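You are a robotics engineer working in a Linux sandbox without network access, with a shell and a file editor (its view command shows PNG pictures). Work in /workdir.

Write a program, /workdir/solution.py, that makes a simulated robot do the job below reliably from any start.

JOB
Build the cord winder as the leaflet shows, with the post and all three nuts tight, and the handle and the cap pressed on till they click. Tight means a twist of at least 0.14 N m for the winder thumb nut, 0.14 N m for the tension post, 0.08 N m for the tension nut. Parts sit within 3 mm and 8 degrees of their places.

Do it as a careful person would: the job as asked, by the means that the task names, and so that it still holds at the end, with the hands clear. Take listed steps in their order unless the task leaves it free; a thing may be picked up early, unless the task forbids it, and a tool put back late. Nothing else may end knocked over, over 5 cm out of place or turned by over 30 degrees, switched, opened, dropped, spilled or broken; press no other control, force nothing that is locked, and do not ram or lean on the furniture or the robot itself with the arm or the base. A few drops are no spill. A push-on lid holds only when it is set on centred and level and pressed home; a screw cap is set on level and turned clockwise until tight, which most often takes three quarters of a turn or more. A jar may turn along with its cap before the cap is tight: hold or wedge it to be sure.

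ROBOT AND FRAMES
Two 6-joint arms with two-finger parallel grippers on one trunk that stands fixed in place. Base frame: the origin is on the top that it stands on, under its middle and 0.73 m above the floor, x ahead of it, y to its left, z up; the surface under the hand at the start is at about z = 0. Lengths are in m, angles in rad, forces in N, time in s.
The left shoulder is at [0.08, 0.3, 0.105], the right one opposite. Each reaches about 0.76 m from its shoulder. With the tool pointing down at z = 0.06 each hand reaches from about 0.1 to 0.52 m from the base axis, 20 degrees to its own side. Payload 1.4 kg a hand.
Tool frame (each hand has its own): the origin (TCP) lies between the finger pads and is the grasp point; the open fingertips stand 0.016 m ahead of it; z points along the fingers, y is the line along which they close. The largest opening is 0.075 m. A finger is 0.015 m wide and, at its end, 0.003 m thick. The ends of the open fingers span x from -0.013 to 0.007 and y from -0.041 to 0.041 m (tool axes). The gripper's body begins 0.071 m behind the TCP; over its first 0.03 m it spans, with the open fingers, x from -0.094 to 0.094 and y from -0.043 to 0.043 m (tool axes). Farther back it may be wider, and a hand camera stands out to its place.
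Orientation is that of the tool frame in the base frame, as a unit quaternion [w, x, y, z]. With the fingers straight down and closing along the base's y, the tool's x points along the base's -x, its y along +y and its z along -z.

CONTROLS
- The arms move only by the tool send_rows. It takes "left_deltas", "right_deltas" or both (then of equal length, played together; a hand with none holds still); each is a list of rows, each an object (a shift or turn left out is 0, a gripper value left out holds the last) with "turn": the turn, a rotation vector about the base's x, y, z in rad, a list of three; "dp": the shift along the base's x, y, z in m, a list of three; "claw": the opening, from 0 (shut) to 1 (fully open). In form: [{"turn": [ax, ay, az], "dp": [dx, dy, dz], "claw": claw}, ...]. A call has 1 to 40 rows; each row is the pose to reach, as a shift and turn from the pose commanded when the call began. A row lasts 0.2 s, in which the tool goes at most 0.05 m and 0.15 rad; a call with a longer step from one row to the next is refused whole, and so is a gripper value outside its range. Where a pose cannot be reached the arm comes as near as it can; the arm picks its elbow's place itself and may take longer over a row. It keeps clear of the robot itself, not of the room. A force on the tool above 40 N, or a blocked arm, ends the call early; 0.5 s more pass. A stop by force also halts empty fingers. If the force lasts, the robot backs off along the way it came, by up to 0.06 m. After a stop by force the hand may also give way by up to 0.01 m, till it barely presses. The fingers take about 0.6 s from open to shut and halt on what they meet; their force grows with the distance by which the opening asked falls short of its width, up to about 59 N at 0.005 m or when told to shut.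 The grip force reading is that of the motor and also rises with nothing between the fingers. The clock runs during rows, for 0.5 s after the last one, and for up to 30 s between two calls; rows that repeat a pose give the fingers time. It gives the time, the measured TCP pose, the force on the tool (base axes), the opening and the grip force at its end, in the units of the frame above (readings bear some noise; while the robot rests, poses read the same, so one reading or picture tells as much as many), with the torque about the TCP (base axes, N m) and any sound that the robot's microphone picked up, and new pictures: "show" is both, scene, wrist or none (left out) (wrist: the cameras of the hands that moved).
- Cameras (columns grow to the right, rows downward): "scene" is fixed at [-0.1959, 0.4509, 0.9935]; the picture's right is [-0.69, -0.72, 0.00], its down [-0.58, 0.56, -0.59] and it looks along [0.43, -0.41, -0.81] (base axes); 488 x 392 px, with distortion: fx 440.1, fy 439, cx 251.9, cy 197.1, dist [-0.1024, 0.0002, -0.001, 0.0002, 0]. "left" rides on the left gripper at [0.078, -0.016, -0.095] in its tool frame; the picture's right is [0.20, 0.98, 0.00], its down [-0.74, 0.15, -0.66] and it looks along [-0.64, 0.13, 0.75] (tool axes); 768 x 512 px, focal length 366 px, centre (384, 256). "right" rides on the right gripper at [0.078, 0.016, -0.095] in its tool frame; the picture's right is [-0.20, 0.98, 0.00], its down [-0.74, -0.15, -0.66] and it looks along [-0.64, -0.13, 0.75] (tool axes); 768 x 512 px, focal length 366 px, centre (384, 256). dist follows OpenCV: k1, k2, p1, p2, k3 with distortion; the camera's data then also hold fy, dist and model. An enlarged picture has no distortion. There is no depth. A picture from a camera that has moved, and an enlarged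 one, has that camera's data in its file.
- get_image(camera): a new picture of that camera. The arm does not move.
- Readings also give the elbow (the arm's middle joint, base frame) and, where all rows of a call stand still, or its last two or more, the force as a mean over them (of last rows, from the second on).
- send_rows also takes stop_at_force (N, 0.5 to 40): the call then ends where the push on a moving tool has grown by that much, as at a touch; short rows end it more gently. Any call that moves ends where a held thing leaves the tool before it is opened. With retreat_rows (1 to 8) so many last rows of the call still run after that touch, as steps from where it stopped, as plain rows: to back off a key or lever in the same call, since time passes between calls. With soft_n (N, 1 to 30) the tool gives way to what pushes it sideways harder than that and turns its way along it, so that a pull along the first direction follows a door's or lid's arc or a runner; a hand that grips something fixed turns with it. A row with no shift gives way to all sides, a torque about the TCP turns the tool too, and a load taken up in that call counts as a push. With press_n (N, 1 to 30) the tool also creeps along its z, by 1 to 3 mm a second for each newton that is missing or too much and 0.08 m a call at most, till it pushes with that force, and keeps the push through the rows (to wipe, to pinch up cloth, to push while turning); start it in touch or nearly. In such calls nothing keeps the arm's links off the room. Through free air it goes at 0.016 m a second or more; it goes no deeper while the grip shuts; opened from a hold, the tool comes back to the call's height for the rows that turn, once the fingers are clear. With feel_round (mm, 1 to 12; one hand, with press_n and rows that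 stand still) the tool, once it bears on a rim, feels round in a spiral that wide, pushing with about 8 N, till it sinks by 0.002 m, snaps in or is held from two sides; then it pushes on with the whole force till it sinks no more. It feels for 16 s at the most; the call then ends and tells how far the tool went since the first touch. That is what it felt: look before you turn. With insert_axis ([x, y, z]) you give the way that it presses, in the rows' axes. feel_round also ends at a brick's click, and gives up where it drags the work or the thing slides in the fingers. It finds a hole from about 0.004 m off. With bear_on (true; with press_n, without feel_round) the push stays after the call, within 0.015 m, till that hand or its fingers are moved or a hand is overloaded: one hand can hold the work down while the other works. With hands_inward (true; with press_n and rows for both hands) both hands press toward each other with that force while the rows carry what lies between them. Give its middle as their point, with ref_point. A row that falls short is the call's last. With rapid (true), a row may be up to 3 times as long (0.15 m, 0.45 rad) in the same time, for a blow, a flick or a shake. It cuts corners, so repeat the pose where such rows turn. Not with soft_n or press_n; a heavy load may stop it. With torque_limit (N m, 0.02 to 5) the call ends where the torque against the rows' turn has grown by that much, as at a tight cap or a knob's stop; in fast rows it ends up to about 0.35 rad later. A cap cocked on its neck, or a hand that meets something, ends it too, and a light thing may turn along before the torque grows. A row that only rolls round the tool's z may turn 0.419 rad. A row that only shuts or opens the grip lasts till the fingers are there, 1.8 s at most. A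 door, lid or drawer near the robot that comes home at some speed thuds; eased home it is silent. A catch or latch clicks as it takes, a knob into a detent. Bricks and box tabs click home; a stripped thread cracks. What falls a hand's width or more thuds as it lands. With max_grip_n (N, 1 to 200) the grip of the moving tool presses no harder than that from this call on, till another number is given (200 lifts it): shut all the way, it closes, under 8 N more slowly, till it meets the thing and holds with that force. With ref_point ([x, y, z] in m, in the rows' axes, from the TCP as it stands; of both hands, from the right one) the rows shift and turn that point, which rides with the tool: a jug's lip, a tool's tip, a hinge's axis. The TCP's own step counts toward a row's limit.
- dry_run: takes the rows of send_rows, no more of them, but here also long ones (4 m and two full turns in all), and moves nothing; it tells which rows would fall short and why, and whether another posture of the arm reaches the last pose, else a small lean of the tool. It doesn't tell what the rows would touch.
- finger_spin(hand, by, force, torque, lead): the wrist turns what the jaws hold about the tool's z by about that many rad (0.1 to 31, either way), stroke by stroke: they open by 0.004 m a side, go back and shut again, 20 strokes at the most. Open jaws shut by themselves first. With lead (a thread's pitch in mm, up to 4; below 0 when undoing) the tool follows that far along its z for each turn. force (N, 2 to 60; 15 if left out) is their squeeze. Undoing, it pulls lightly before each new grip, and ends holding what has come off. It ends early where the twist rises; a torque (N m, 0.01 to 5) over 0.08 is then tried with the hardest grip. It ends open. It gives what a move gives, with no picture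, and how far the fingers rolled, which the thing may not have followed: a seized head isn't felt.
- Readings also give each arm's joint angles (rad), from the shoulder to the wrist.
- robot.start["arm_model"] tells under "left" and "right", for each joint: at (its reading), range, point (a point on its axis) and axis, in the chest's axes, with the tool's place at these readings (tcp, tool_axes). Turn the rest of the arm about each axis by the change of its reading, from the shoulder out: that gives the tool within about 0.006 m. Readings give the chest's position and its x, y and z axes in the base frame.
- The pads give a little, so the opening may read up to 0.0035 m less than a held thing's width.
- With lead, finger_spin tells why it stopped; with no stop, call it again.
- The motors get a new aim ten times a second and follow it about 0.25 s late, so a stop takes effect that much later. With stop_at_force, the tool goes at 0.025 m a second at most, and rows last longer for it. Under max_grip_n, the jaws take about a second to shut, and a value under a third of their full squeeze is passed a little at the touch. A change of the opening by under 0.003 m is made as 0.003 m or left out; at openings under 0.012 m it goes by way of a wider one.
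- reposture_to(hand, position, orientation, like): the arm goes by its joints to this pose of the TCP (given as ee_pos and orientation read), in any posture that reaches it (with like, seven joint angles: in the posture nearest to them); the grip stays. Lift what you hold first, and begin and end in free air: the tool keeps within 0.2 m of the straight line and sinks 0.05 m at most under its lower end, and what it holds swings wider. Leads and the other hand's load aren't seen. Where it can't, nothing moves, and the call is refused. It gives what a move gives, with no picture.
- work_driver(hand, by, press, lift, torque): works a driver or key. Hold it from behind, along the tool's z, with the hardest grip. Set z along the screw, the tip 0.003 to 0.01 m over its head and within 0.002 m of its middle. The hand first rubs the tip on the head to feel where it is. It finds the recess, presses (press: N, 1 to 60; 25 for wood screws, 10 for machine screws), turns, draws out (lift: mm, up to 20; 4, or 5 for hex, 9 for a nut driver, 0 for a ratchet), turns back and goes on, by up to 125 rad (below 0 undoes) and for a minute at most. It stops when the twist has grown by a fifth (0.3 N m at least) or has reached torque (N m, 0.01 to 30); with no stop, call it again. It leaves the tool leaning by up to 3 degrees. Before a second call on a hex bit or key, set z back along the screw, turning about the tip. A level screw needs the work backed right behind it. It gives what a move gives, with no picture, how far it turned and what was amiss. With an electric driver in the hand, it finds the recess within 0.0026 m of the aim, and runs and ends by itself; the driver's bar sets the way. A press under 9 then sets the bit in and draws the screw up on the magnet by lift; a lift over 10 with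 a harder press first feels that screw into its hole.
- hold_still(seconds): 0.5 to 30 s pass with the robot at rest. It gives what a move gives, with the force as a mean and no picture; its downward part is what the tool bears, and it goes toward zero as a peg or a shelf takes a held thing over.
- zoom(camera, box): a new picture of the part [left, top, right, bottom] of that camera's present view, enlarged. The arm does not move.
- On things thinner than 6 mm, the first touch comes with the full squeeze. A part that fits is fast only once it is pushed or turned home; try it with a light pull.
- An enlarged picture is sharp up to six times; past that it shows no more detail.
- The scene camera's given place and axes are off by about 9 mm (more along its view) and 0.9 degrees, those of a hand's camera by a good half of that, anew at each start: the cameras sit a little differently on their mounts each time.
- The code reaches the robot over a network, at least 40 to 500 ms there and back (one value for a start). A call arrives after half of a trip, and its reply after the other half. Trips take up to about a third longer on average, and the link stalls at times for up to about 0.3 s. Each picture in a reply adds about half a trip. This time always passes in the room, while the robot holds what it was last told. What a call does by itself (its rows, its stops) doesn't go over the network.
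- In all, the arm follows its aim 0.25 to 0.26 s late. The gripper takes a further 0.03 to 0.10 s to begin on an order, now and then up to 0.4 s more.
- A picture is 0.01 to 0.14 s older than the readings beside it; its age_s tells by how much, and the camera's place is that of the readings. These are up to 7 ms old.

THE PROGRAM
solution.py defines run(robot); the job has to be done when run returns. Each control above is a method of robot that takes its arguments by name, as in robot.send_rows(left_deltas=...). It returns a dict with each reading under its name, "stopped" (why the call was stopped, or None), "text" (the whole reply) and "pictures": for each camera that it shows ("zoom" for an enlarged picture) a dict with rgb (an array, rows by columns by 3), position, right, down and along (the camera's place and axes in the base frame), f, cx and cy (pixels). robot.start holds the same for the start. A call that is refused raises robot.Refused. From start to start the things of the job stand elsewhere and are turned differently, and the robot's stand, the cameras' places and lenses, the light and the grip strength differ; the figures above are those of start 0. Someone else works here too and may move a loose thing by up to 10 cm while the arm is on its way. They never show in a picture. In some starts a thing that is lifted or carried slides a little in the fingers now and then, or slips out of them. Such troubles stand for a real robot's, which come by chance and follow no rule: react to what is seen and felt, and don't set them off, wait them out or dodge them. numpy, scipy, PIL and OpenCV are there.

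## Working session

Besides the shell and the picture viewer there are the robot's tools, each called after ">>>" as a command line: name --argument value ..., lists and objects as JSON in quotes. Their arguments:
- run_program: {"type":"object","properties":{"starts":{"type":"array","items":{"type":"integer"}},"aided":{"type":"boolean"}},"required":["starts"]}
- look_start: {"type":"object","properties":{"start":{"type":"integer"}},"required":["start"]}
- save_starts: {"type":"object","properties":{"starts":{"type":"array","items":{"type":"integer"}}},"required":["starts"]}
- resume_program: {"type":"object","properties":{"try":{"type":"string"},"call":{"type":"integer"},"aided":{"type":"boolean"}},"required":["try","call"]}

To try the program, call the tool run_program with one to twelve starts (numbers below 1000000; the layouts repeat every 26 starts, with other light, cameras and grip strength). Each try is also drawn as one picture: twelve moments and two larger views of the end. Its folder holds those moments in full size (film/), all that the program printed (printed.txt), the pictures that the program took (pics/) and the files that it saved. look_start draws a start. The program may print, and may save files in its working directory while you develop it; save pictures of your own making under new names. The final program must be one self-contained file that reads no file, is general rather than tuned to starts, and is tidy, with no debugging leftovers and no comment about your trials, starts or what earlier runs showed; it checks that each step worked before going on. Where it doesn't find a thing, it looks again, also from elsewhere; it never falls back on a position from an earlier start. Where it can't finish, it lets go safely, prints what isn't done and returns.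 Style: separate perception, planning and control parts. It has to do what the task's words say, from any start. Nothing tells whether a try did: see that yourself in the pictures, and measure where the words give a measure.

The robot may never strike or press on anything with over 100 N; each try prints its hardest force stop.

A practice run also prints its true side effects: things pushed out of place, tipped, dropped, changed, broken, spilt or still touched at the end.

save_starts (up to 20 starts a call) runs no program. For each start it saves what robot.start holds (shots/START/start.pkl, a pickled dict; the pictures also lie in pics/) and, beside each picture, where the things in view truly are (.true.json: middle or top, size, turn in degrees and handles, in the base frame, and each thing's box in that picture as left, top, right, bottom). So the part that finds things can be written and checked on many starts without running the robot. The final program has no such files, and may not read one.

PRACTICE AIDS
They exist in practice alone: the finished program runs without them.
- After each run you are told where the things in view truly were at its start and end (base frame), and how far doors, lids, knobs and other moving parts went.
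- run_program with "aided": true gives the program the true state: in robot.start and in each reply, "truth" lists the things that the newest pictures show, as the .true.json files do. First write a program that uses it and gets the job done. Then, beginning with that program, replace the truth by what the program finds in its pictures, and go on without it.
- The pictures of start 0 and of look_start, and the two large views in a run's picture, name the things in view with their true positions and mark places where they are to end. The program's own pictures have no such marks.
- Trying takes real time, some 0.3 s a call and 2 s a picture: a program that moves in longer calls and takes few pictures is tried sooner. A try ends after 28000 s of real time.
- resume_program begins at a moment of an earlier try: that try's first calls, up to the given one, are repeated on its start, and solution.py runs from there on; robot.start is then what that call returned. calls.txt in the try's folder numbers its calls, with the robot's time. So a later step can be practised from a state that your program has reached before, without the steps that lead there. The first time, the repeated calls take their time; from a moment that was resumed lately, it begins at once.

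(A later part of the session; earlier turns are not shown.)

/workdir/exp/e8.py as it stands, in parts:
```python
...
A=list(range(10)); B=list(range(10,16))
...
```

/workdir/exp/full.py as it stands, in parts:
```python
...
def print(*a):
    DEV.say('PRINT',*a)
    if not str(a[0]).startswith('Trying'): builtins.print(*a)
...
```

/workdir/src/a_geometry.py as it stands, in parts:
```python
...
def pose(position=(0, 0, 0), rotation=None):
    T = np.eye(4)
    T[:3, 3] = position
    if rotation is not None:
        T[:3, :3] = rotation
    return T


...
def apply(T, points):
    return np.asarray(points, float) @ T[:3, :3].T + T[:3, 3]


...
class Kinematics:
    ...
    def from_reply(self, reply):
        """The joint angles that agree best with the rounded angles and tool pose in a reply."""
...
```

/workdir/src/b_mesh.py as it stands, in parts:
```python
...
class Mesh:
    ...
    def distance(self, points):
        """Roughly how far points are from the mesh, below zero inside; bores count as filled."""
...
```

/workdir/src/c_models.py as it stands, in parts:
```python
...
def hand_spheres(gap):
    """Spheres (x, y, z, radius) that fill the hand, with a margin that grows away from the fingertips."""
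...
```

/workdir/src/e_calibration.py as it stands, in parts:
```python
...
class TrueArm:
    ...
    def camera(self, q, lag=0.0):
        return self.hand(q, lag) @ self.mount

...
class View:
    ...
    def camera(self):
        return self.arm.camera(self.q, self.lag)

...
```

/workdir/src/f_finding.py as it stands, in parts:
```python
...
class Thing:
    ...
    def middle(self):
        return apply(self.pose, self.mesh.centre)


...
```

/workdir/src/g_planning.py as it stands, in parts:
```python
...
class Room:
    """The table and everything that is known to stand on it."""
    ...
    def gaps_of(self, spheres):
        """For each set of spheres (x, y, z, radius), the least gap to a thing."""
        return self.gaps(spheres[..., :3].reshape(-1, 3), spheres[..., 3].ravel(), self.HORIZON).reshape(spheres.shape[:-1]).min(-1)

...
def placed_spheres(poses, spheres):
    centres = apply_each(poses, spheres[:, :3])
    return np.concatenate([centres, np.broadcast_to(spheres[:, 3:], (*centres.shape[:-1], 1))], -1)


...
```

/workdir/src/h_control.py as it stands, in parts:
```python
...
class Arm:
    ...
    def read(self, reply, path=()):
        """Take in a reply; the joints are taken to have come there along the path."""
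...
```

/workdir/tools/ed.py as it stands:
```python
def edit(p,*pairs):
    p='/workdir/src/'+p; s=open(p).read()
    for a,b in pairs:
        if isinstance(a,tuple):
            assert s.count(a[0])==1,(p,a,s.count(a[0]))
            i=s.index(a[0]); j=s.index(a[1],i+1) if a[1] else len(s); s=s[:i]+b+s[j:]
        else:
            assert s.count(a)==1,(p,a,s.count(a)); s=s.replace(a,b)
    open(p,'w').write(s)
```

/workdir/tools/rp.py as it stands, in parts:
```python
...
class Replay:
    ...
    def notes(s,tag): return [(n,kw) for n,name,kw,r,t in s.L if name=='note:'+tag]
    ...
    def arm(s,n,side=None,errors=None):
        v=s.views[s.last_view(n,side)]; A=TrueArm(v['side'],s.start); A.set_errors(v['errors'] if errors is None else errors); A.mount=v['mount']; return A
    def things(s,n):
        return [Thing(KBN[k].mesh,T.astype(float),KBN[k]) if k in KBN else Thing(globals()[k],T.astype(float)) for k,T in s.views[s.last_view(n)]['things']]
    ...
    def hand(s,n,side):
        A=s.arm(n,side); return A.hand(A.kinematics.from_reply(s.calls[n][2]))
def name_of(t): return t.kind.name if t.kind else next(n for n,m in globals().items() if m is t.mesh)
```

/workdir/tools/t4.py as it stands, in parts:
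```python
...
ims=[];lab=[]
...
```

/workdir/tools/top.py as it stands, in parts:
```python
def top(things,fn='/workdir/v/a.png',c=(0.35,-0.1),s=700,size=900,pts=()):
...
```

```bash
cd /workdir && cat tools/rp.py; cat tools/top.py; sed -n 1,192p src/c_models.py
```

```text
# replay helpers
import sys; sys.path.insert(0,'/workdir/tools')
import dev,numpy as np,glob,pickle,time
dev.one_thread()
np.set_printoptions(suppress=True,linewidth=200,precision=1)
dev.load_src(globals())
class _D:
    def __getattr__(s,k): return lambda *a,**kw:None
DEV=_D()
KBN={k.name:k for k in KIT}
class Replay:
    def __init__(s,run):
        s.run=run if '/' in run else '/workdir/runs/'+run; s.L=dev.read_log(s.run); s.F=dev.pic_files(s.run)
        s.start=s.L[0][3]
        for p in s.start['pictures'].values(): p['rgb']=np.zeros((512,768,3),np.uint8)
        s.views={n:kw for n,name,kw,r,t in s.L if name=='note:view'}
        s.calls={n:(name,kw,r) for n,name,kw,r,t in s.L if not name.startswith('note')}
    def notes(s,tag): return [(n,kw) for n,name,kw,r,t in s.L if name=='note:'+tag]
    def last_view(s,n,side=None): return max(m for m,v in s.views.items() if m<=n and side in(None,v['side']))
    def arm(s,n,side=None,errors=None):
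        v=s.views[s.last_view(n,side)]; A=TrueArm(v['side'],s.start); A.set_errors(v['errors'] if errors is None else errors); A.mount=v['mount']; return A
    def things(s,n):
        return [Thing(KBN[k].mesh,T.astype(float),KBN[k]) if k in KBN else Thing(globals()[k],T.astype(float)) for k,T in s.views[s.last_view(n)]['things']]
    def pic(s,n):
        cam=next(iter(s.calls[n][2]['pictures'])); p=dict(s.calls[n][2]['pictures'][cam]); p['rgb']=cv2.imread(s.F[n,cam])[:,:,::-1].copy(); return Picture(p)
    def view(s,n,errors=None):
        n=s.last_view(n); v=s.views[n]; return View(s.arm(n,errors=errors),v['q'],v['lag'],v['gap'],s.pic(n))
    def hand(s,n,side):
        A=s.arm(n,side); return A.hand(A.kinematics.from_reply(s.calls[n][2]))
def name_of(t): return t.kind.name if t.kind else next(n for n,m in globals().items() if m is t.mesh)
def top(things,fn='/workdir/v/a.png',c=(0.35,-0.1),s=700,size=900,pts=()):
    im=np.full((size,size,3),255,np.uint8); P=lambda p:np.round(np.c_[size/2-(p[:,1]-c[1])*s,size/2-(p[:,0]-c[0])*s]).astype(np.int32)
    for t in things:
        for so in t.mesh.solids:
            cv2.polylines(im,[cv2.convexHull(P(apply(t.pose,so.reshape(-1,3)*MM)))],True,(200,0,0) if t.kind else (0,0,0),1)
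        if t.kind: cv2.putText(im,t.kind.name.split()[-1],tuple(P(t.middle[None])[0].tolist()),0,0.35,(0,0,255),1)
    for p in pts: cv2.circle(im,tuple(P(np.array([p]))[0].tolist()),2,(0,160,0),-1)
    cv2.imwrite(fn,im); return im


# ======================================================================================
# Models of the hand, the fixtures and the parts (lengths in mm, measured from pictures)
# ======================================================================================

TOOTH = [(-3.5, 2.4), (0.0, 1.9), (2.4, 0.68)]
FULL_OPENING = 75 * MM
FINGER_TIP = np.array([[6.5, 0, 16], [-5.7, 0, 16]]) * MM
FINGER_SKEW = rot(np.array([0.38, -0.35, 0.29]) * DEG)


def mirrored(solids, side):
    return [(loops * [1, -1, 1])[:, ::-1] for loops in solids] if side == "left" else solids


def finger_solids(gap):
    """The right hand's fingers in its tool frame, each from its sections as (z, outer y)."""
    solids = []
    for sign, sections in ((1, [(-61.4, 24.7), (-53.5, 24.8), (-11.1, 7.5), (16, 3.0)]),
                           (-1, [(-61.4, 23.4), (-47.4, 23.1), (-10.4, 7.8), (16, 3.1)])):
        loops = []
        for z, outer in sections:
            inner, back = np.interp(z, [-61.4, 16], [4.2, 0]), np.interp(z, [-61.4, 16], [-78.2, -6.3])
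            loops.append([(6.3, inner, z), (6.3, outer, z), (back, outer, z), (back, inner, z)])
        loops = np.array(loops) + [0, gap / MM / 2, 0]
        caps = np.repeat(loops[[0, -1]].mean(1, keepdims=True), 4, 1)
        loops = np.concatenate([caps[:1], loops, caps[1:]])
        solids.append((loops if sign > 0 else (loops * [1, -1, 1])[:, ::-1]) @ FINGER_SKEW.T)
    return solids


@functools.lru_cache(32)
def hand_meshes(gap, side):
    """The fingers and the palm."""
    half = gap / MM / 2
    palm = [box(-87, 8, -half - 26, -half + 37, -75, -59), box(-87, -3, -48, 48, -100, -64)]
    return Mesh(*mirrored(finger_solids(gap), side)), Mesh(*mirrored(palm, side))


@functools.lru_cache(32)
def hand_spheres(gap):
    """Spheres (x, y, z, radius) that fill the hand, with a margin that grows away from the fingertips."""
    spheres = []
    for z in (14.5, 11.5, 7.5, 2, -5, -13, -22, -32, -43, -54):
        inner, back = np.interp(z, [-61.4, 16], [4.2, 0]), np.interp(z, [-61.4, 16], [-77.5, -5.6])
        radius = (np.interp(z, [-50, -11, 16], [24.5, 7.8, 3.0]) - inner) / 2
        first, last = back + 1.2 * radius, 6.5 - radius
        spheres += [(x, sign * (gap / MM / 2 + inner + radius), z, radius + 0.04 * (14.5 - z)) for sign in (1, -1)
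                    for x in np.linspace(first, last, int((last - first) / max(1.4 * radius, 4)) + 2)]
    spheres += [(x, sign * (gap / MM / 2 + y), -42 + 0.42 * (x + 56), 7)
                for x, y, sign in lattice(np.linspace(-56, -88, 5), [7, 18], [1, -1])]
    width = max(gap / MM / 2 + 37, 48) - 10
    spheres += [(x, y, -70, 14) for x, y in lattice(np.linspace(-80, 0, 6), np.linspace(-width, width, 7))]
    spheres += [(x, y, -95, 26) for x, y in lattice([-72, -44, -14], [-30, 0, 30])]
    spheres += [(x, y, -102, 22) for x, y in lattice([30, 60, 88], [-14, 14])]
    spheres += [(-44, 0, z, 38) for z in (-125, -166)]
    return np.array(spheres) * MM


# Spheres that fill the upper arm, the forearm and the wrist at zero angles, by the number of their link.
ARM_SPHERES = {1: np.array([(20, 0, z, 50) for z in (130, 200, 264)]) * MM,
               2: np.array([(x, 0, 324, 45) for x in (60, 120, 190, 265)]) * MM,
               3: np.array([(x, 0, 250, 38) for x in (305, 335)]) * MM}
UPPER_ARM = Mesh(*[cylinder(55, z, z + 30, 12, (20, 0)) for z in range(0, 300, 30)])
FOLDED_ARM = Mesh(cylinder(60, 0, 400), box(-160, 245, -70, 70, 140, 520))
SHOULDER = Mesh(box(-45, 44, -104, 104, 0, 8), cylinder(48, 0, 140))
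POLE = Mesh(cylinder(56, 0, 25), cylinder(30, 0, 1000))

PLATE_TOP, WASHER_TOP = 14, 16
CRANK_X, IDLER_X, REEL_X, POST_X, SLOT_X = -101, -40.5, 0, 62.4, 106.5
PLATE_OUTLINE = rounded_box(-158.4, 127, -47.9, 47.9, 10)


def spindle(x, washer, shoulder, tip):
    return [cylinder(washer, PLATE_TOP - 1, WASHER_TOP, 24, (x, 0)),
            lathe([(0, 15), (5, 15), (5, shoulder), (3, shoulder + 0.5), (3, tip), (0, tip)], 16, (x, 0))]


PLATE = Mesh(prism(PLATE_OUTLINE, 0, PLATE_TOP),
             cylinder(3.3, 13, 14.02, 16, (POST_X, 0)),
             box(SLOT_X - 2.95, SLOT_X + 2.95, -6.45, 6.45, 13, 14.02),
             *[cylinder(4.8, 13, 18.4, 16, (x, y)) for x in (-147, 115.6) for y in (-36.1, 36.1)],
             *spindle(CRANK_X, 15, 55, 64), *spindle(IDLER_X, 10, 35, 42.4), *spindle(REEL_X, 9, 87, 96.4))
LETTERING = box(28, 100, -42, -28, 13, 14.02)

BOARD_TOP, BOARD_HOLE = 12, (67.5, 12.8, 22)
BOARD = Mesh(box(-92.3, 92.3, -112.7, 112.7, 0, BOARD_TOP),
             tube(3.4, 11, 11, BOARD_HOLE[2], 24) + [*BOARD_HOLE[:2], 0],
             lathe([(0, 11), (16, 11), (16, 19.4), (7.5, 19.4), (7.5, 22.3), (0, 22.3)], 24, (-52.4, 75)),
             cylinder(2.5, 11, 21, 16, (65, -45)), box(67, 81, 65, 85, 11, 24.7))

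# The leaflet's frame lies in its face; the wall stands behind it.
LEAFLET_FACE = pose(np.array([0, -96.5, 1.5]) * MM, rot(60 * DEG * EX))
LEAFLET = Mesh(box(-211, 211, 0, 301, -3, 0))
BEHIND_LEAFLET = Mesh(box(-215, 215, -90, 100, 0, 12), box(-215, 215, 30, 100, 0, 230), box(-2000, 2000, 150, 500, 0, 1500))
# What the hands keep clear of till the table has been searched: parts anywhere, and cones beside the leaflet.
LOW_THINGS, TALL_THINGS = Mesh(box(-400, 900, -900, 900, 0, 70)), Mesh(box(215, 700, -45, 150, 0, 170))
CONE = Mesh(lathe([(0, 0), (47, 0), (44, 70), (37, 145), (17, 145), (15, 165), (0, 165)], 24))


class Kind:
    """A kind of part. Its frame stands on its underside, as it is built in.

    tone: its lightness, redness and warmth against those of the table.
    waists: where the fingers may take it, each a radius and the lowest and highest z in mm, the best first.
    sides: for a part that is not round, the azimuths along which the fingers may close, one list for each waist.
    period: the turn after which it looks the same; zero for a round part.
    reversible: it fits either way up. blind: its ends differ mainly by the bore in the lower one.
    stands: it stands firmly on the table. tips: a light push turns it between the fingers.
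    clarity: the least support that its edges have in a picture."""

    def __init__(self, name, tone, mesh, waists, squeeze=30, sides=None, period=0.0, reversible=False, blind=False, stands=True,
                 tips=False, clarity=0.4):
        self.name, self.mesh, self.squeeze, self.period, self.reversible = name, mesh, squeeze, period, reversible
        self.waists, self.sides, self.blind, self.stands, self.tips = np.array(waists) * MM, sides, blind, stands, tips
        self.tone, self.clarity, self.height = np.float32(tone), clarity, mesh.vertices[:, 2].max()
        self.flip = turned(np.eye(4), np.pi * EX, [0, 0, self.height / 2])
        self.skin = np.c_[self.spread_points(60), np.zeros(60)]
        self.rests = []
        for normal in [-EZ, *mesh.resting_normals()]:
            if all(self.apart(normal, -rest[2, :3]) > 12 * DEG for rest in self.rests):
                self.rests.append(self.grounded(pose(rotation=rot(swing_between(normal, -EZ))), 0.0))

    def apart(self, a, b):
        """How much two directions in the part's frame differ, given its symmetry."""
        if self.sides:
            return angle_between(a, b)
        a, b = (abs(v[2]) if self.reversible else v[2] for v in (a, b))
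        return abs(np.arcsin(np.clip(a, -1, 1)) - np.arcsin(np.clip(b, -1, 1)))

    def spread_points(self, count):
        points = np.vstack([self.mesh.vertices, self.mesh.middles])
        distances, chosen = np.linalg.norm(points - self.mesh.centre, axis=1), []
        for _ in range(count):
            chosen.append(points[distances.argmax()])
            distances = np.minimum(distances, np.linalg.norm(points - chosen[-1], axis=1))
        return np.array(chosen)

    def bottom(self, T):
        return (self.mesh.vertices @ T[2, :3]).min() + T[2, 3]

    def grounded(self, T, level):
        return shifted(T, (level - self.bottom(T)) * EZ)


def gear(teeth):
    return prism(gear_outline(teeth, 1.25 * teeth - 0.18), 0, 9.4)


def knurled_nut(radius, hub, height):
    return Mesh(lathe([(3.9, 0), (hub, 0), (hub, 4.1), (radius, 4.1), (radius, height), (3.4, height)]))


YELLOW, BLUE, WHITE, WOOD = (-0.35, 0.09, 1.03), (-0.7, -0.5, -1.0), (0.12, -0.06, -0.13), (-0.3, 0.15, 0.2)
ORANGE, BLACK, RED, STEEL = (-0.3, 0.51, 0.75), (-1.03, -0.12, -0.29), (-0.58, 1.02, 0.35), (0.05, -0.08, -0.22)
BRASS, GREEN = (-0.45, 0.17, 0.85), (-0.54, -0.53, 0.03)
PIN_X, ARM_TOP, CRANK_TEETH = 50, 37.5, 28
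PINION = Kind("reel pinion", YELLOW, Mesh(gear(12), cylinder(11.15, 9, 13), lathe([(0, 10), (8.8, 10), (8.8, 18.8), (0, 18.8)], 6),
                                  tube(5.3, 7.55, 10, 69.4, 24)), [(7.55, 50, 70), (7.55, 24, 50)], period=60 * DEG)
IDLER = Kind("idler gear", BLUE, Mesh(gear(20), tube(5.3, 10.03, 9, 19.4)), [(10, 11, 20), (27.2, 1.5, 9.4)], period=18 * DEG)
CRANK_ARM = Mesh(prism(stadium(7, PIN_X, 9), 29.4, ARM_TOP - 0.01),
                 lathe([(0, 37), (3.95, 37), (3.95, 59.5), (3, 61.8), (0, 61.8)], 16, (PIN_X, 0)))
CRANK = Kind("crank wheel", WHITE, Mesh(gear(CRANK_TEETH), tube(5.3, 12.9, 9, ARM_TOP), *CRANK_ARM.solids),
             [(12.9, 20, 38)], squeeze=45, sides=[[90, 270]], period=360 * DEG)
HANDLE = Kind("crank handle", WOOD, Mesh(lathe([(5, 0), (7.9, 0), (9.4, 3), (9.4, 33.3), (7.3, 35.7), (0, 35.7), (0, 25), (4.2, 25)])),
              [(9.4, 16, 33)], squeeze=45, blind=True)
CAP = Kind("idler cap", ORANGE, Mesh(lathe([(3.6, 0), (8.95, 0), (8.95, 9.9), (7.55, 11.1), (0, 11.1), (0, 8), (3.2, 8)])),
           [(9, 2, 10)], squeeze=45, blind=True)
THUMB_NUT = Kind("thumb nut", BLACK, knurled_nut(11.6, 7.45, 14), [(11.8, 3, 14)])
DRIVE_FLANGE = Kind("drive flange", BLACK, Mesh(np.array([ring(r, z, 36) for r, z in [
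    (hexagon(17.6), 0), (28.05, 0), (28.05, 5.1), (14.15, 5.1), (14.15, 11.4), (hexagon(17.2), 11.4)]])),
    [(14.1, 6, 11.5), (28, 1.2, 5)], period=60 * DEG)
CORE = Kind("reel core", WOOD, Mesh(tube(14.5, 17, 0, 43.4)), [(17, 26, 44)], squeeze=8, reversible=True, clarity=0.58)
TOP_FLANGE = Kind("top flange", RED, Mesh(lathe([(7.95, 0), (14, 0), (14, 6.8), (28.2, 6.8), (28.2, 11.7), (7.95, 11.7)], 40)), [(28, 3, 12)])
POST = Kind("tension post", STEEL, Mesh(lathe([(0, 0), (2.75, 0), (2.75, 8.1), (8.95, 8.1), (8.95, 36.7), (7.6, 36.7), (7.6, 43.8),
                                        (2.55, 43.8), (2.55, 70), (0, 70)], 24)), [(9, 22, 37), (9, 8, 22), (2.55, 46, 68)], squeeze=45, stands=False, clarity=0.36)
DISC = Kind("tension disc", STEEL, Mesh(lathe([(3.35, 3.7), (8.9, 3.7), (13.95, 0), (14, 0), (14, 0.9), (9, 4.7), (3.35, 4.7)]), crease=25 * DEG),
            [(14, -4, 4.5)], squeeze=22, tips=True, clarity=0.45)
SPRING = Kind("tension spring", STEEL, Coil(4.32, [0.45, *np.linspace(1.35, 12.65, 6), 13.55]), [(4.7, 4, 14)], squeeze=8, reversible=True, tips=True, clarity=0.34)
TENSION_NUT = Kind("tension nut", BRASS, knurled_nut(9.65, 6, 13), [(9.8, 3, 13)])
GUIDE_BLADE = lofted([(stadium(12 + inset, 48.2, 9 - inset), z) for inset, z in [
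    (0.8, -4), (0.4, -3.89), (0.11, -3.6), (0, -3.2), (0, 3.2), (0.11, 3.6), (0.4, 3.89), (0.8, 4)]])
GUIDE_TENON = lofted([(rounded_box(-x, x, -y, y), z) for x, y, z in [(1.6, 5, 0), (2.6, 6, 1.2), (2.6, 6, 12.5)]])
GUIDE = Kind("cord guide", GREEN, Mesh(on_end(GUIDE_BLADE), on_end(cylinder(4.95, -4.15, 4.15, 16, (48.9, 0))), GUIDE_TENON),
             [(4, 26, 42), (9.05, 30, 48)], sides=[[0, 180], [90, 270]], period=180 * DEG, stands=False, clarity=0.44)
KIT = [PINION, IDLER, CRANK, HANDLE, CAP, THUMB_NUT, THUMB_NUT, DRIVE_FLANGE, CORE, TOP_FLANGE, POST, DISC, DISC, SPRING,
       TENSION_NUT, GUIDE]

# Where the board's holders keep parts, in the board's frame.
HOLDERS = [(DISC, pose(np.array([-53, -41, 17.2]) * MM)), (DISC, pose(np.array([12, -41, 21]) * MM) @ DISC.flip),
           (GUIDE, pose(np.array([74, 75, 12.5]) * MM)), (POST, pose(np.array([*BOARD_HOLE[:2], BOARD_HOLE[2] - 8.1]) * MM))]
```

```bash
cd /workdir && mkdir -p v && cat > /tmp/p1.py <<'E'
exec(open('/workdir/tools/rp.py').read()); exec(open('/workdir/tools/top.py').read())
R=Replay(sys.argv[1]); ims=[]
for a in sys.argv[2:]:
    n=int(a); side='left' if 'left_deltas' in R.calls[n][1] else 'right'
    th=R.things(n); H=R.hand(n,side); gap=R.calls[n][2][side+'_finger_gap']
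    sp=placed_spheres(H,hand_spheres(round(gap,4)))
    nn,kw=[x for x in R.notes('refit') if x[0]<=n][-1]
    v=R.views[kw['view']]; A=R.arm(n,side,kw['errors']); 
    H=A.hand(A.kinematics.from_reply(R.calls[n][2])); sp=placed_spheres(H,hand_spheres(round(gap,4)))
    P=A.camera(v['q'],v['lag'])@kw['fit'][0]
    part=min([t for t in th if t.kind and t.kind.name==kw['kind']],key=lambda t:np.linalg.norm(t.pose[:3,3]-P[:3,3])); part.pose=P
    low=sp[sp[:,2]-sp[:,3]<0.03]
    print(n,side,'tip z',np.sort(sp[:,2]-sp[:,3])[:1]*1e3,'part',part.middle*1e3,[(name_of(t),round(float(Room([t]).gaps_of(sp))*1e3,1)) for t in th if Room([t]).gaps_of(sp)<0.015])
    print('  true',[(t['name'],np.round(np.array(t['centre'])*1e3,1)) for t in R.calls[n][2].get('truth',[]) if 'crank' in t['name'] or 'pinion' in t['name']],'est',[(t.kind.name,t.middle*1e3) for t in th if t.kind in (CRANK,PINION)])
    ims.append(top(th,c=part.middle[:2],s=2500,size=450,pts=low[:,:3]))
cv2.imwrite('/workdir/v/a.png',np.hstack(ims))
E
python /tmp/p1.py 020_start85 305 317 374 388
```

```text
picture count differs left 0 18
picture count differs right 0 69
picture count differs scene 0 1
picture count differs zoom 0 67
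305 right tip z [11.1] part [205.9 -43.1   9.7] [('crank handle', 12.4), ('PLATE', 4.3)]
  true [('crank wheel', array([280., -24.,  47.])), ('reel pinion', array([ 358., -103.,   51.])), ('crank handle', array([213., -42.,   9.]))] est [('reel pinion', array([ 350.1, -103.7,   50.7])), ('crank wheel', array([272.4, -23.3,  46.9]))]
317 right tip z [13.8] part [206.5 -42.3   9.8] [('crank wheel', 12.2), ('crank handle', 13.5), ('PLATE', 5.5)]
  true [('crank wheel', array([280., -24.,  47.])), ('reel pinion', array([ 358., -103.,   51.])), ('crank handle', array([213., -42.,   9.]))] est [('reel pinion', array([ 350.1, -103.7,   50.7])), ('crank wheel', array([272.4, -23.3,  46.9]))]
374 left tip z [7.9] part [203.1 -40.6  11.8] [('crank wheel', 9.4), ('crank handle', 10.4), ('PLATE', 7.3)]
  true [('crank wheel', array([280., -24.,  47.])), ('reel pinion', array([ 358., -103.,   51.])), ('crank handle', array([213., -42.,   9.]))] est [('reel pinion', array([ 350.1, -103.7,   50.7])), ('crank wheel', array([272.4, -23.3,  46.9]))]
388 right tip z [7.5] part [203.4 -40.4  10.7] [('POLE', 11.5), ('crank wheel', 11.8), ('crank handle', 11.2), ('PLATE', 6.7)]
  true [('crank wheel', array([280., -24.,  47.])), ('reel pinion', array([ 358., -103.,   51.])), ('crank handle', array([213., -42.,   9.]))] est [('reel pinion', array([ 350.1, -103.7,   50.7])), ('crank wheel', array([272.4, -23.3,  46.9]))]
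```

View /workdir/v/a.png

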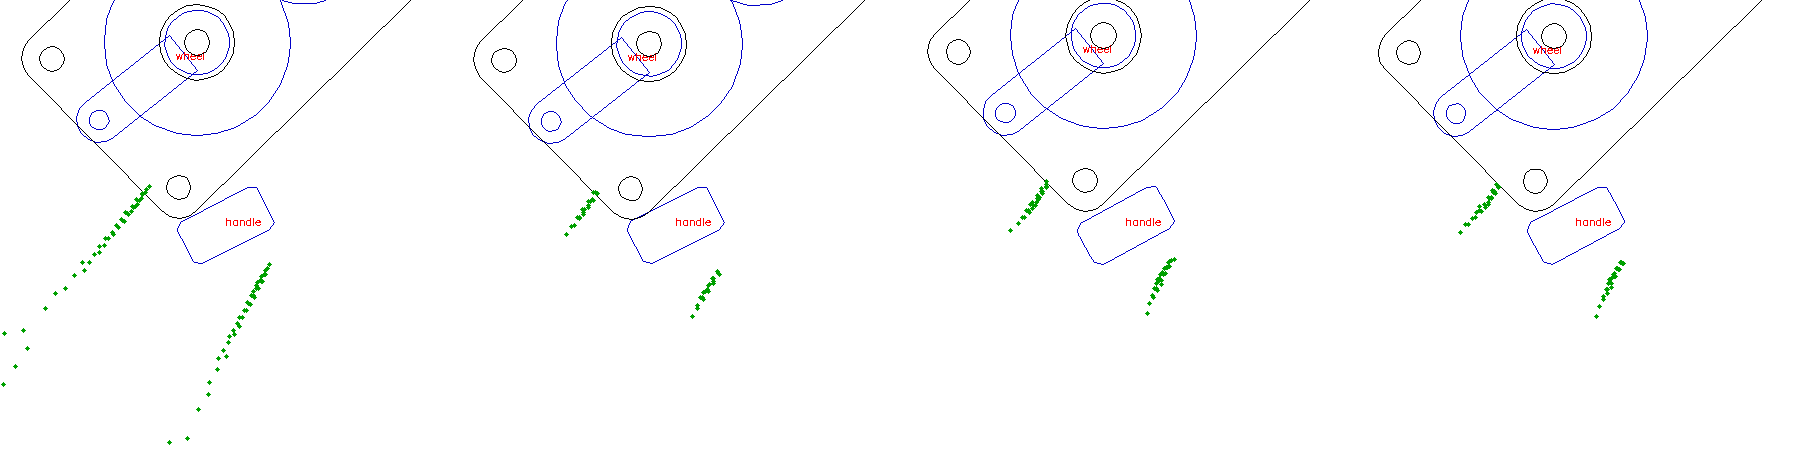

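```bash
cd /workdir && cat >> /tmp/p1.py <<'E'
E
python - <<'E'
import re
s=open('/tmp/p1.py').read()
s=s.replace("    ims.append","""    pl=next(t for t in th if t.mesh is PLATE)
    for sg in (1,-1):
        tp=apply(H,FINGER_TIP+sg*(gap/2+1.5e-3)*EY); print('   tip',(tp*1e3).ravel(),'in plate',(apply(inv(pl.pose),tp)*1e3).ravel(),PLATE.distance(apply(inv(pl.pose),tp))*1e3)
    print('   plate',pl.pose[:3,3]*1e3,'cal',v['plate'][:3,3]*1e3)
    ims.append""")
open('/tmp/p1.py','w').write(s)
E
python /tmp/p1.py 020_start85 305 317 374 388 | grep -v "^picture\|true"; grep -n "def distance" -B3 -A32 src/b_mesh.py
```

```text
305 right tip z [11.1] part [205.9 -43.1   9.7] [('crank handle', 12.4), ('PLATE', 4.3)]
   tip [192.  -61.7  17.2 183.2 -56.   11. ] in plate [-140.9  -83.    17.2 -151.2  -85.2   11. ] [40.7 44.5]
   tip [223.2 -14.1  17.4 214.5  -8.3  11.2] in plate [-152.9  -27.3   17.4 -163.2  -29.5   11.2] [ 4.2 12.5]
   plate [ 350.1 -103.7    0. ] cal [ 350.1 -103.7    0. ]
317 right tip z [13.8] part [206.5 -42.3   9.8] [('crank wheel', 12.2), ('crank handle', 13.5), ('PLATE', 5.5)]
   tip [189.6 -59.8  13.9 179.4 -53.1  13.9] in plate [-143.9  -83.3   13.9 -155.9  -85.9   13.9] [41.9 45.8]
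   tip [220.7 -12.2  13.9 210.4  -5.5  13.9] in plate [-156.   -27.8   13.9 -168.   -30.4   13.9] [ 5.5 16.9]
   plate [ 350.1 -103.7    0. ] cal [ 350.1 -103.7    0. ]
374 left tip z [7.9] part [203.1 -40.6  11.8] [('crank wheel', 9.4), ('crank handle', 10.4), ('PLATE', 7.3)]
   tip [210.5  -4.4   7.7 219.2  -9.7  14.4] in plate [-168.7  -29.6    7.7 -158.8  -27.2   14.4] [17.4  7.5]
   tip [181.  -52.9   7.4 189.7 -58.3  14. ] in plate [-154.9  -84.7    7.4 -145.   -82.2   14. ] [44.7 41.3]
   plate [ 350.1 -103.7    0. ] cal [ 350.1 -103.7    0. ]
388 right tip z [7.5] part [203.4 -40.4  10.7] [('POLE', 11.5), ('crank wheel', 11.8), ('crank handle', 11.2), ('PLATE', 6.7)]
   tip [211.5  -5.6   6.9 219.7 -10.6  14.4] in plate [-167.2  -29.7    6.9 -157.9  -27.4   14.4] [16.1  6.9]
   tip [181.5 -53.9   7.2 189.7 -58.9  14.8] in plate [-153.8  -84.9    7.2 -144.5  -82.7   14.8] [44.9 41.5]
   plate [ 350.1 -103.7    0. ] cal [ 350.1 -103.7    0. ]
112-        self.pitches = np.clip(self.size / 34, 0.25 * MM, 0.9 * MM) * np.array([1.3, 1, 1 / 2.4])
113-        self.blocks = [block for loops in solids for block in blocks_of(loops)]
114-
115:    def distance(self, points):
116-        """Roughly how far points are from the mesh, below zero inside; bores count as filled."""
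117-        nearest = np.inf
118-        for block in self.blocks:
119-            x, y, z = (np.abs(points - block[:3]) - block[3:6] + [block[6], block[6], 0]).T
120-            side = np.hypot(np.maximum(x, 0), np.maximum(y, 0)) + np.minimum(np.maximum(x, y), 0) - block[6]
121-            outside = np.hypot(np.maximum(side, 0), np.maximum(z, 0))
122-            nearest = np.minimum(nearest, outside + np.minimum(np.maximum(side, z), 0))
123-        return nearest
124-
125-    def centre_of_mass(self):
126-        volumes = self.areas * np.einsum("ij,ij->i", self.normals, self.middles)
127-        return 0.75 * volumes @ self.middles / volumes.sum()
128-
129-    def resting_normals(self):
130-        """The outward normals of the faces of the convex hull on which the mesh can lie, the lowest way first."""
131-        faces, centre = ConvexHull(self.vertices).equations, self.centre_of_mass()
132-        heights = -(faces[:, :3] @ centre + faces[:, 3])
133-        feet = centre + heights[:, None] * faces[:, :3]
134-        stable = (feet @ faces[:, :3].T + faces[:, 3]).max(1) < 0.1 * MM
135-        return faces[stable, :3][np.argsort(heights[stable])]
136-
137-    def facing(self, eye):
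138-        return (np.einsum("ij,ij->i", self.normals, eye - self.middles) > 0) & (self.areas > 1e-11)
139-
140-    def reach_of_rays(self, eye, points):
141-        """How far along each ray from the eye to a point the mesh is met, as a share of the way."""
142-        rays = points - eye
143-        share = np.full(len(points), np.inf)
144-        near = np.linalg.norm(np.cross(unit(rays), self.centre - eye), axis=1) < self.size
145-        if near.any():
146-            quads = self.quads[self.facing(eye)]
147-            a, b, c = (self.vertices[np.vstack([quads[:, :3], quads[:, [0, 2, 3]]])] - eye).transpose(1, 0, 2)
```

```bash
cd /workdir && grep -n "def blocks_of" -A22 src/b_mesh.py; python - <<'E'
exec(open('/workdir/tools/rp.py').read())
for n,m in list(globals().items()):
    if isinstance(m,Kind): m=m.mesh
    if isinstance(m,Mesh):
        d=m.distance(np.vstack([m.vertices,m.middles]))
        print(n,'max outside %.1f'%(d.max()*1e3),len(m.blocks),[np.round(b[3:]*1e3,1).tolist() for b in m.blocks][:2])
E
```

```text
66:def blocks_of(loops):
67-    """Upright boxes with rounded corners that hold a solid, each as its middle, half sizes and corner radius."""
68-    level = np.ptp(loops[..., 2], axis=1).max() < 1e-6
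69-    slabs = [loops[i:i + 2] for i in range(len(loops) - 1) if loops[i + 1, 0, 2] > loops[i, 0, 2]] if level else [loops]
70-    for slab in slabs:
71-        low, high = slab.min((0, 1)), slab.max((0, 1))
72-        middle, half = (low + high) / 2, (high - low) / 2
73-        is_round = np.linalg.norm(slab[..., :2] - middle[:2], axis=-1).max() < 1.05 * half[:2].max()
74-        yield np.r_[middle, half, half[:2].min() if is_round else 0] * MM
75-
76-
77-def gear_outline(teeth, pitch_radius):
78-    """Teeth given by their half widths at three radii, the first tooth along x."""
79-    flank = np.array([(pitch_radius + rise, half) for rise, half in TOOTH])
80-    tooth = np.vstack([flank * [1, -1], flank[::-1]])
81-    return np.vstack([tooth @ rot(EZ * k * 2 * np.pi / teeth)[:2, :2].T for k in range(teeth)])
82-
83-
84-class Mesh:
85-    """Solids, each a stack of loops in mm, with the edges that can show in a picture."""
86-
87-    wire, phases = 0.0, np.eye(4)[None]
88-
UPPER_ARM max outside 0.0 10 [[56.0, 56.0, 15.0, 56.0], [56.0, 56.0, 15.0, 56.0]]
FOLDED_ARM max outside 0.0 2 [[60.3, 60.3, 200.0, 60.3], [202.5, 70.0, 190.0, 0.0]]
SHOULDER max outside 0.0 2 [[44.5, 104.0, 4.0, 0.0], [48.2, 48.2, 70.0, 48.2]]
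POLE max outside 0.0 2 [[56.2, 56.2, 12.5, 56.2], [30.1, 30.1, 500.0, 30.1]]
PLATE max outside 15.0 19 [[142.7, 47.9, 7.0, 47.9], [3.3, 3.3, 0.5, 3.3]]
BOARD max outside 0.0 6 [[92.3, 112.7, 6.0, 0.0], [11.0, 11.0, 5.5, 11.0]]
LEAFLET max outside 0.0 1 [[211.0, 150.5, 1.5, 0.0]]
BEHIND_LEAFLET max outside 72.5 3 [[215.0, 95.0, 6.0, 0.0], [215.0, 35.0, 115.0, 35.0]]
LOW_THINGS max outside 0.0 1 [[650.0, 900.0, 35.0, 0.0]]
TALL_THINGS max outside 0.0 1 [[242.5, 97.5, 85.0, 0.0]]
CONE max outside 0.0 3 [[47.2, 47.2, 35.0, 47.2], [44.2, 44.2, 37.5, 44.2]]
PINION max outside 0.7 4 [[17.2, 17.2, 4.7, 17.2], [11.2, 11.2, 2.0, 11.2]]
IDLER max outside 0.0 2 [[27.2, 27.2, 4.7, 27.2], [10.1, 10.1, 5.2, 10.1]]
CRANK_ARM max outside 0.0 3 [[26.0, 9.0, 4.0, 0.0], [4.0, 4.0, 11.2, 4.0]]
CRANK max outside 0.0 6 [[37.2, 37.2, 4.7, 37.2], [37.2, 37.2, 0.0, 37.2]]
HANDLE max outside 0.0 3 [[9.4, 9.4, 1.5, 9.4], [9.4, 9.4, 15.2, 9.4]]
CAP max outside 0.0 2 [[9.0, 9.0, 5.0, 9.0], [9.0, 9.0, 0.6, 9.0]]
THUMB_NUT max outside 0.0 2 [[7.5, 7.5, 2.0, 7.5], [11.6, 11.6, 5.0, 11.6]]
DRIVE_FLANGE max outside 0.0 2 [[28.0, 28.0, 2.6, 28.0], [14.2, 14.2, 3.2, 14.2]]
CORE max outside 0.0 1 [[17.0, 17.0, 21.7, 17.0]]
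TOP_FLANGE max outside 0.0 2 [[14.0, 14.0, 3.4, 14.0], [28.2, 28.2, 2.4, 28.2]]
POST max outside 0.0 4 [[2.8, 2.8, 4.0, 2.8], [9.0, 9.0, 14.3, 9.0]]
DISC max outside 0.0 2 [[14.0, 14.0, 0.5, 14.0], [14.0, 14.0, 1.9, 14.0]]
SPRING max outside 0.0 1 [[4.7, 4.7, 7.0, 4.7]]
TENSION_NUT max outside 0.0 2 [[6.0, 6.0, 2.0, 6.0], [9.7, 9.7, 4.4, 9.7]]
GUIDE max outside 0.0 4 [[4.0, 9.0, 22.6, 0.0], [4.2, 5.0, 5.0, 0.0]]
```

```bash
cd /workdir && python - <<'E'
exec(open('/workdir/tools/ed.py').read())
edit('b_mesh.py',("""        is_round = np.linalg.norm(slab[..., :2] - middle[:2], axis=-1).max() < 1.05 * half[:2].max()
        yield np.r_[middle, half, half[:2].min() if is_round else 0] * MM""",
"""        radius = half[:2].min()
        beyond_core = np.maximum(np.abs(slab - middle) - half + radius, 0)[..., :2]
        yield np.r_[middle, half, radius if np.linalg.norm(beyond_core, axis=-1).max() < 1.1 * radius else 0] * MM"""))
exec(open('/workdir/tools/rp.py').read())
for n,m in list(globals().items()):
    if isinstance(m,Kind): m=m.mesh
    if isinstance(m,Mesh):
        d=m.distance(np.vstack([m.vertices,m.middles]))
        print(n,'%.1f'%(d.max()*1e3),''.join('o' if b[6] else 'x' for b in m.blocks),end='; ')
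E
echo; python /tmp/p1.py 020_start84 367 403 449 483 | grep -v "^picture\|true\|plate \["; cp v/a.png v/a84.png; python /tmp/p1.py 020_start88 254 595 | grep -v "^picture\|true\|plate \["; grep -v "riddle\| search \|stroke\|twist \|colour\|board sup" runs/020_start81/log.txt | tr -s ' ' | awk '$1>=630' | cut -c1-170 | head -230 | awk '($1>=630 && $1<=660) || ($1>=805 && $1<=830) || $1>=930'
```

```text
UPPER_ARM 0.0 oooooooooo; FOLDED_ARM 0.0 ox; SHOULDER 0.0 xo; POLE 0.0 oo; PLATE 0.0 xoxoooooooooooooooo; BOARD 0.0 xoooox; LEAFLET 0.0 x; BEHIND_LEAFLET 0.0 xxx; LOW_THINGS 0.0 x; TALL_THINGS 0.0 x; CONE 0.0 ooo; PINION 0.7 oooo; IDLER 0.0 oo; CRANK_ARM 0.0 xoo; CRANK 0.0 oooxoo; HANDLE 0.0 ooo; CAP 0.0 oo; THUMB_NUT 0.0 oo; DRIVE_FLANGE 0.0 oo; CORE 0.0 o; TOP_FLANGE 0.0 oo; POST 0.0 oooo; DISC 0.0 oo; SPRING 0.0 o; TENSION_NUT 0.0 oo; GUIDE 0.0 xxxx; 
367 right tip z [13.3] part [201.3 -24.7   9.9] [('crank wheel', 11.7), ('crank handle', 7.0), ('PLATE', -0.1)]
403 right tip z [13.9] part [201.9 -25.2  11.2] [('crank wheel', 13.7), ('crank handle', 2.1), ('PLATE', -0.0)]
449 right tip z [10.4] part [201.4 -25.8  11.3] [('crank handle', 2.5), ('PLATE', -0.2)]
483 left tip z [9.9] part [202.2 -23.3   9.9] [('crank handle', 2.9), ('PLATE', -0.1)]
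254 right tip z [13.] part [ 161.7 -117.9   10.5] [('SHOULDER', 10.3), ('crank handle', 1.6)]
595 right tip z [8.7] part [ 719.1 -222.7    5.6] [('drive flange', 9.0), ('BOARD', 8.2)]
 635 inspect tension post right [ 339.4 -438.7 9. ] 87/z-1/0.55/1.00 87/z-2/0.47/0.63 104/z-3/0.33/-0.03 lead 0.28
 635 plan 6.7 ('right', 42) 
 638 refit sup 0.64 [ 1.2 1. -0.3] doubt 1.4
 641 touch below 1.5 0.39 [-5. 0.4 9.6]
 643 closed gap 16.6 of 18.0 [ 0.3 -1.8 1.1] [ 0. -0.4 -0.2]
 645 PRINT Trying again, as the right arm was stopped: stopped in row 34 (right hand): the held thing left the tool; the commanded pose is now the measured one
 655 check sup 0.04 vis 1.00 [0.1 0.4 7.1 0.3 0.2 0.6]
 658 check sup 0.06 vis 1.00 [ 0.3 -0.4 8.5 -0.5 0.3 -0.1]
 811 check sup 0.62 vis 0.76 [ 0.13 -0.74 -0.58 -0.52 0.95 -0.46]
 811 STEP lower tension disc t 1647 cpu 221
 814 inspect tension disc right [ 500.4 -418.5 19.9] 0/z17/0.74/1.00 0/z17/0.73/0.97 179/z13/0.53/0.66 lead 0.30
 814 plan 2.9 ('right', 8) 
 818 refit sup 0.79 [0.16 0.3 0.51] doubt 1.5
 821 touch below 1.5 0.97 [-0.3 0.1 5.6]
 824 closed gap 14.5 of 28.0 [-0.54 -0.26 -0.05] [ 0.9 -1.5 0.1]
 824 PRINT Trying again, as the fingers did not close on the tension disc
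 830 inspect tension disc right [ 499.2 -418.3 20.5] 38/z12/0.83/1.00 38/z12/0.83/1.00 38/z12/0.81/0.96 38/z12/0.82/0.95 141/z11/0.60/0.87 lead 0.24
 830 plan 3.1 ('right', 6) 
 930 check sup 0.47 vis 0.79 [ -0.5 0.4 -0.3 0.4 -0.7 119.8]
 930 STEP cord guide t 1820 cpu 237
 933 inspect cord guide right [ 670.8 -424.6 41.1] 0/z13/0.99/1.00 0/z13/0.99/1.00 0/z13/1.00/1.00 82/z5/0.31/-0.03 lead 0.72
 933 plan 23.3 ('right', 52) layover
 936 refit sup 0.94 [ 2.3 -2.4 -0.4] doubt 2.0
 940 touch below 30.7 None [ 3.2 -0.6 0.4]
 942 closed gap 17.2 of 18.1 [-0. 0.3 2.1] [2.2 0.7 0.1]
 946 load sup 0.84 [-0.1 0.1 -2.7 -0. 2. 0. ]
 954 inspect cord guide right [ 341.8 -419.8 28.7] 90/z-0/0.81/1.00 90/z-0/0.80/1.00 90/z-0/0.80/0.98 90/z-0/0.80/0.98 90/z-0/0.45/0.22 lead 0.50
 954 plan 26.5 ('right', 90) layover
 957 refit sup 0.78 [-0.7 -1.4 -0.9] doubt 1.3
 961 touch below 1.5 0.69 [ 0. -0.1 5.8]
 963 closed gap 17.0 of 18.1 [ 0.1 -0.6 1.1] [ 0.7 -1. -0.3]
 967 load sup 0.69 [-0.7 0.1 1.1 0.1 -1.1 0.1]
 976 inspect cord guide right [ 279.9 -558.9 4.1] 90/z-1/0.66/1.00 90/z-1/0.65/0.96 90/z-1/0.65/0.96 90/z-1/0.64/0.92 96/z-5/0.38/0.08 lead 0.38
 976 plan 21.7 ('right', 45) layover
 980 refit sup 0.82 [-0.83 -0.14 0.69] doubt 1.3
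 984 touch below 1.5 1.1 [1.6 3.5 7.1]
 986 closed gap 16.8 of 18.1 [ 1.1 -1.4 1.1] [ 0.3 0. -0.5]
 991 load sup 0.88 [ 2.4 -0.4 8.5 0. 6.9 0.1]
1001 inspect cord guide right [ 278.6 -560.2 28.6] 90/z-0/0.82/1.00 90/z-0/0.82/0.99 90/z-0/0.80/0.97 90/z-0/0.79/0.95 86/z-1/0.53/0.33 lead 0.46
1001 plan 26.4 ('right', 90) layover
1004 refit sup 0.84 [-1.9 0.6 -1.3] doubt 1.3
1007 touch below 1.5 0.6 [-1.2 -0.2 4.8]
1009 closed gap 17.0 of 18.1 [ 0.4 -0.7 1.1] [ 0.2 -1.4 -1. ]
1014 load sup 0.77 [-1.1 -0.2 0.6 0.1 -0.1 -0.2]
1023 inspect cord guide right [ 260.2 -559.6 4.1] 90/z-1/0.71/1.00 90/z-1/0.72/1.00 90/z-1/0.71/0.99 90/z0/0.62/0.77 86/z-2/0.48/0.28 lead 0.39
1023 plan 21.7 ('right', 45) layover
1027 refit sup 0.83 [0.63 0.98 0.87] doubt 1.3
1030 touch below 1.5 1.2 [0.6 1.7 6.4]
1032 closed gap 16.8 of 18.1 [ 0.8 -1. 0.4] [0.4 0. 0.6]
1037 load sup 0.84 [ 4.5 -0.5 8.5 0.1 8.2 -0. ]
1046 inspect cord guide right [ 258.8 -560.8 28.6] 90/z-1/0.81/1.00 90/z-1/0.81/1.00 90/z-1/0.80/0.99 90/z-1/0.80/0.99 86/z-1/0.52/0.32 lead 0.46
1046 plan 26.4 ('right', 90) layover
1049 refit sup 0.85 [-1. -0.5 -1.2] doubt 1.3
1053 touch below 1.5 0.79 [-1.1 -1.1 5.5]
1055 closed gap 17.0 of 18.1 [ 0.5 -0.6 1. ] [ 0.2 0.3 -0.1]
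1060 load sup 0.75 [ 0.01 0.37 0.81 0.1 -0.3 0.43]
1069 inspect cord guide right [ 259.7 -559.9 4.1] 90/z-1/0.74/1.00 90/z1/0.66/0.83 90/z1/0.66/0.82 90/z1/0.64/0.78 88/z0/0.44/0.24 lead 0.43
1069 plan 21.7 ('right', 45) layover
1073 refit sup 0.83 [0.8 1.3 0.7] doubt 1.3
1077 touch below 1.5 1.1 [1.1 2.1 7.5]
1079 closed gap 16.8 of 18.1 [ 0.7 -0.4 1.2] [ 0.1 -1.1 0.5]
1084 load sup 0.85 [ 4.4 -0.5 8.4 0.2 8.5 0.1]
1093 inspect cord guide right [ 259.4 -558.7 28.7] 90/z-1/0.80/1.00 90/z-1/0.80/1.00 90/z-1/0.80/1.00 90/z-1/0.80/0.98 87/z-2/0.51/0.29 lead 0.47
1093 plan 26.4 ('right', 90) layover
1096 refit sup 0.85 [-0.66 -0.68 -0.95] doubt 1.3
1099 touch below 1.5 0.75 [-1.3 -2.2 5.7]
1101 closed gap 17.2 of 18.1 [ 0.6 -1.3 1.2] [ 1.1 -1.3 0. ]
1106 load sup 0.79 [-0.1 -0. 2.2 0.1 -1.3 0.2]
1112 PRINT Trying again, as the cord guide cannot be brought the right way up
1118 inspect cord guide right [ 259.3 -560.6 4.1] 90/z-1/0.76/1.00 90/z-1/0.76/1.00 90/z-1/0.76/1.00 89/z0/0.70/0.87 83/z-0/0.48/0.30 lead 0.43
1118 plan 21.7 ('right', 45) layover
1122 refit sup 0.83 [-0.72 0.76 0.54] doubt 1.3
1125 touch below 1.5 1.3 [0.1 1.1 5.2]
1130 closed gap 16.8 of 18.1 [ 1.7 -1.2 1. ] [-1.2 1.6 0.4]
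1135 load sup 0.88 [ 3.4 -0.4 7.2 0.2 7.4 -0.1]
1144 inspect cord guide right [ 259.4 -559.1 28.6] 90/z-1/0.81/1.00 90/z-1/0.80/1.00 90/z-1/0.79/0.97 86/z-1/0.55/0.36 85/z-2/0.54/0.34 lead 0.44
1144 plan 26.3 ('right', 90) layover
1147 refit sup 0.95 [ 0.26 0.29 -0.67] doubt 1.3
1150 touch below 1.5 1.1 [-0.6 0.5 3.9]
1152 closed gap 17.0 of 18.1 [ 1.3 -1.2 0.9] [-0.5 0.5 -0.9]
1156 load sup 0.94 [ 0.42 -0.09 0.17 0.05 0.39 -0.03]
1165 inspect cord guide right [ 239.2 -558.6 4.1] 90/z-0/0.93/1.00 90/z-0/0.92/0.99 90/z-0/0.92/0.98 90/z-0/0.92/0.98 90/z-0/0.42/0.16 lead 0.63
1165 plan 21.6 ('right', 45) layover
1168 refit sup 0.87 [-0.78 -0.65 -0.33] doubt 1.4
1171 touch below 1.5 0.89 [-5. 1.2 9.3]
1173 closed gap 16.8 of 18.1 [-0.07 -0. 0.89] [ 0.3 0.2 -0.7]
1177 load sup 0.89 [ 3. -0.5 6.5 0.2 6.3 -0.1]
1186 inspect cord guide right [ 239.6 -559.3 28.6] 90/z-1/0.83/1.00 90/z-1/0.83/1.00 90/z-1/0.81/0.95 90/z-1/0.81/0.95 87/z-2/0.52/0.29 lead 0.49
1186 plan 26.4 ('right', 82) layover
1189 refit sup 0.82 [ 1.4 0.6 -1.3] doubt 1.3
1193 touch below 1.5 1.4 [-1.9 -1.7 4.9]
1195 closed gap 17.0 of 18.1 [ 1.2 -0.7 0.6] [0.1 1.1 0.5]
1200 load sup 0.77 [-0.05 0.29 0.18 0.05 0.02 0.43]
1209 inspect cord guide right [ 220.5 -560.9 4.2] 90/z-1/0.81/1.00 90/z-1/0.80/0.99 90/z-1/0.80/0.97 90/z-1/0.79/0.96 90/z-0/0.46/0.25 lead 0.49
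1209 plan 21.6 ('right', 45) layover
1213 refit sup 0.84 [0.6 1.1 0.8] doubt 1.3
1216 touch below 1.5 1.5 [1.1 3.3 5.4]
1218 closed gap 16.8 of 18.1 [ 0.8 -0. 1.1] [ 0.2 -0.4 1.1]
1222 load sup 0.87 [-1. -0. 0.7 -0. -0.5 -0. ]
1231 inspect cord guide right [ 221.6 -559.8 28.7] 1/z-0/0.90/1.00 1/z-0/0.88/0.98 78/z1/0.43/0.12 90/z-0/0.38/0.08 90/z-0/0.38/0.08 lead 0.61
1231 plan 2.8 ('right', 8) 
1234 refit sup 0.92 [-0.7 -2.6 -3.8] doubt 1.3
1236 touch below 25.7 None [-0.1 0.2 0.3]
1237 closed gap 7.8 of 8.0 [ 0.49 -0.95 0.27] [ 1.2 -0.4 2.4]
1241 load sup 0.74 [-0.2 -0.2 1.8 0.2 -1.6 0.1]
1241 hover lean 6 gap 7.8 [ 0.32 0.43 -0.5 0.07 -0.07 0.09] true z 52 (est 52.1) tilt 1 yaw 135
1246 gate 12.0 try 0 droop 0.8 [ 0.2 -0.3 14.1] [-0.5 0. 5.5] [-0.1 -0.6 0.7] true z 36 (est 35.6) tilt 1 yaw 135
1252 check sup 1.00 vis 0.82 [ 0.2 0.3 -1.1 -0.3 0. -0.1]
1252 STEP tension nut t 2703 cpu 720
1255 inspect tension nut right [ 639.9 -272.9 6.2] 2/z2/0.69/1.00 179/z6/0.45/0.49 80/z0/0.46/0.36 44/z7/0.43/0.30 44/z6/0.42/0.28 lead 0.33
1255 plan 6.3 ('right', 32) 
1258 refit sup 0.56 [-2.1 -1.2 -0.7] doubt 1.8
1261 touch below 4.4 3.3 [-1.4 0.8 6.6]
1264 closed gap 19.1 of 19.6 [-0.54 0.25 0.64] [ 2.1 0. -0.7]
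1268 load sup 0.63 [-0.3 -0.2 0.9 -1.5 0.3 -2.8]
1268 hover lean 32 gap 19.1 [ 0.56 0.65 -0.22 0.15 -0.09 0.14] true z 91 (est 91.5) tilt 0 yaw 153
1273 gate 11.1 try 0 droop 0.7 [ 0.2 0.4 13.4] [ 2.5 0.9 11.1] [ 0.2 -0.6 3.6] true z 83 (est 83.3) tilt 0 yaw 151
1278 gate 11.1 try 1 droop 2.3 [ 0.1 0.1 14.7] [ 2. 0.8 11. ] [0.1 0.1 4.5] true z 83 (est 83.3) tilt 0 yaw 151
1285 gate 11.1 try 2 droop 3.4 [-0.2 0.4 16.4] [ 1.5 -0.8 11. ] [ 0.5 -0.3 2.4] true z 83 (est 83.3) tilt 0 yaw 151
1288 gate 11.1 try 3 droop 2.4 [-0.1 -0.2 15.5] [-0.2 -0.2 8.2] [-1.8 -0.2 4.5] true z 79 (est 80.4) tilt 0 yaw 163
1294 check sup 0.62 vis 1.00 [-0.7 0.1 7.1 -0.3 0.4 -2. ]
1299 closed gap 18.9 of 19.6 [0.88 0.11 0.08] [0.6 0.4 0.5]
1308 arc [ -0. 240.6]
1375 check sup 0.66 vis 1.00 [ 0.43 -0.37 0.01 0.57 0.96 -0.61]
1376 PRINT The cord winder is built.
```

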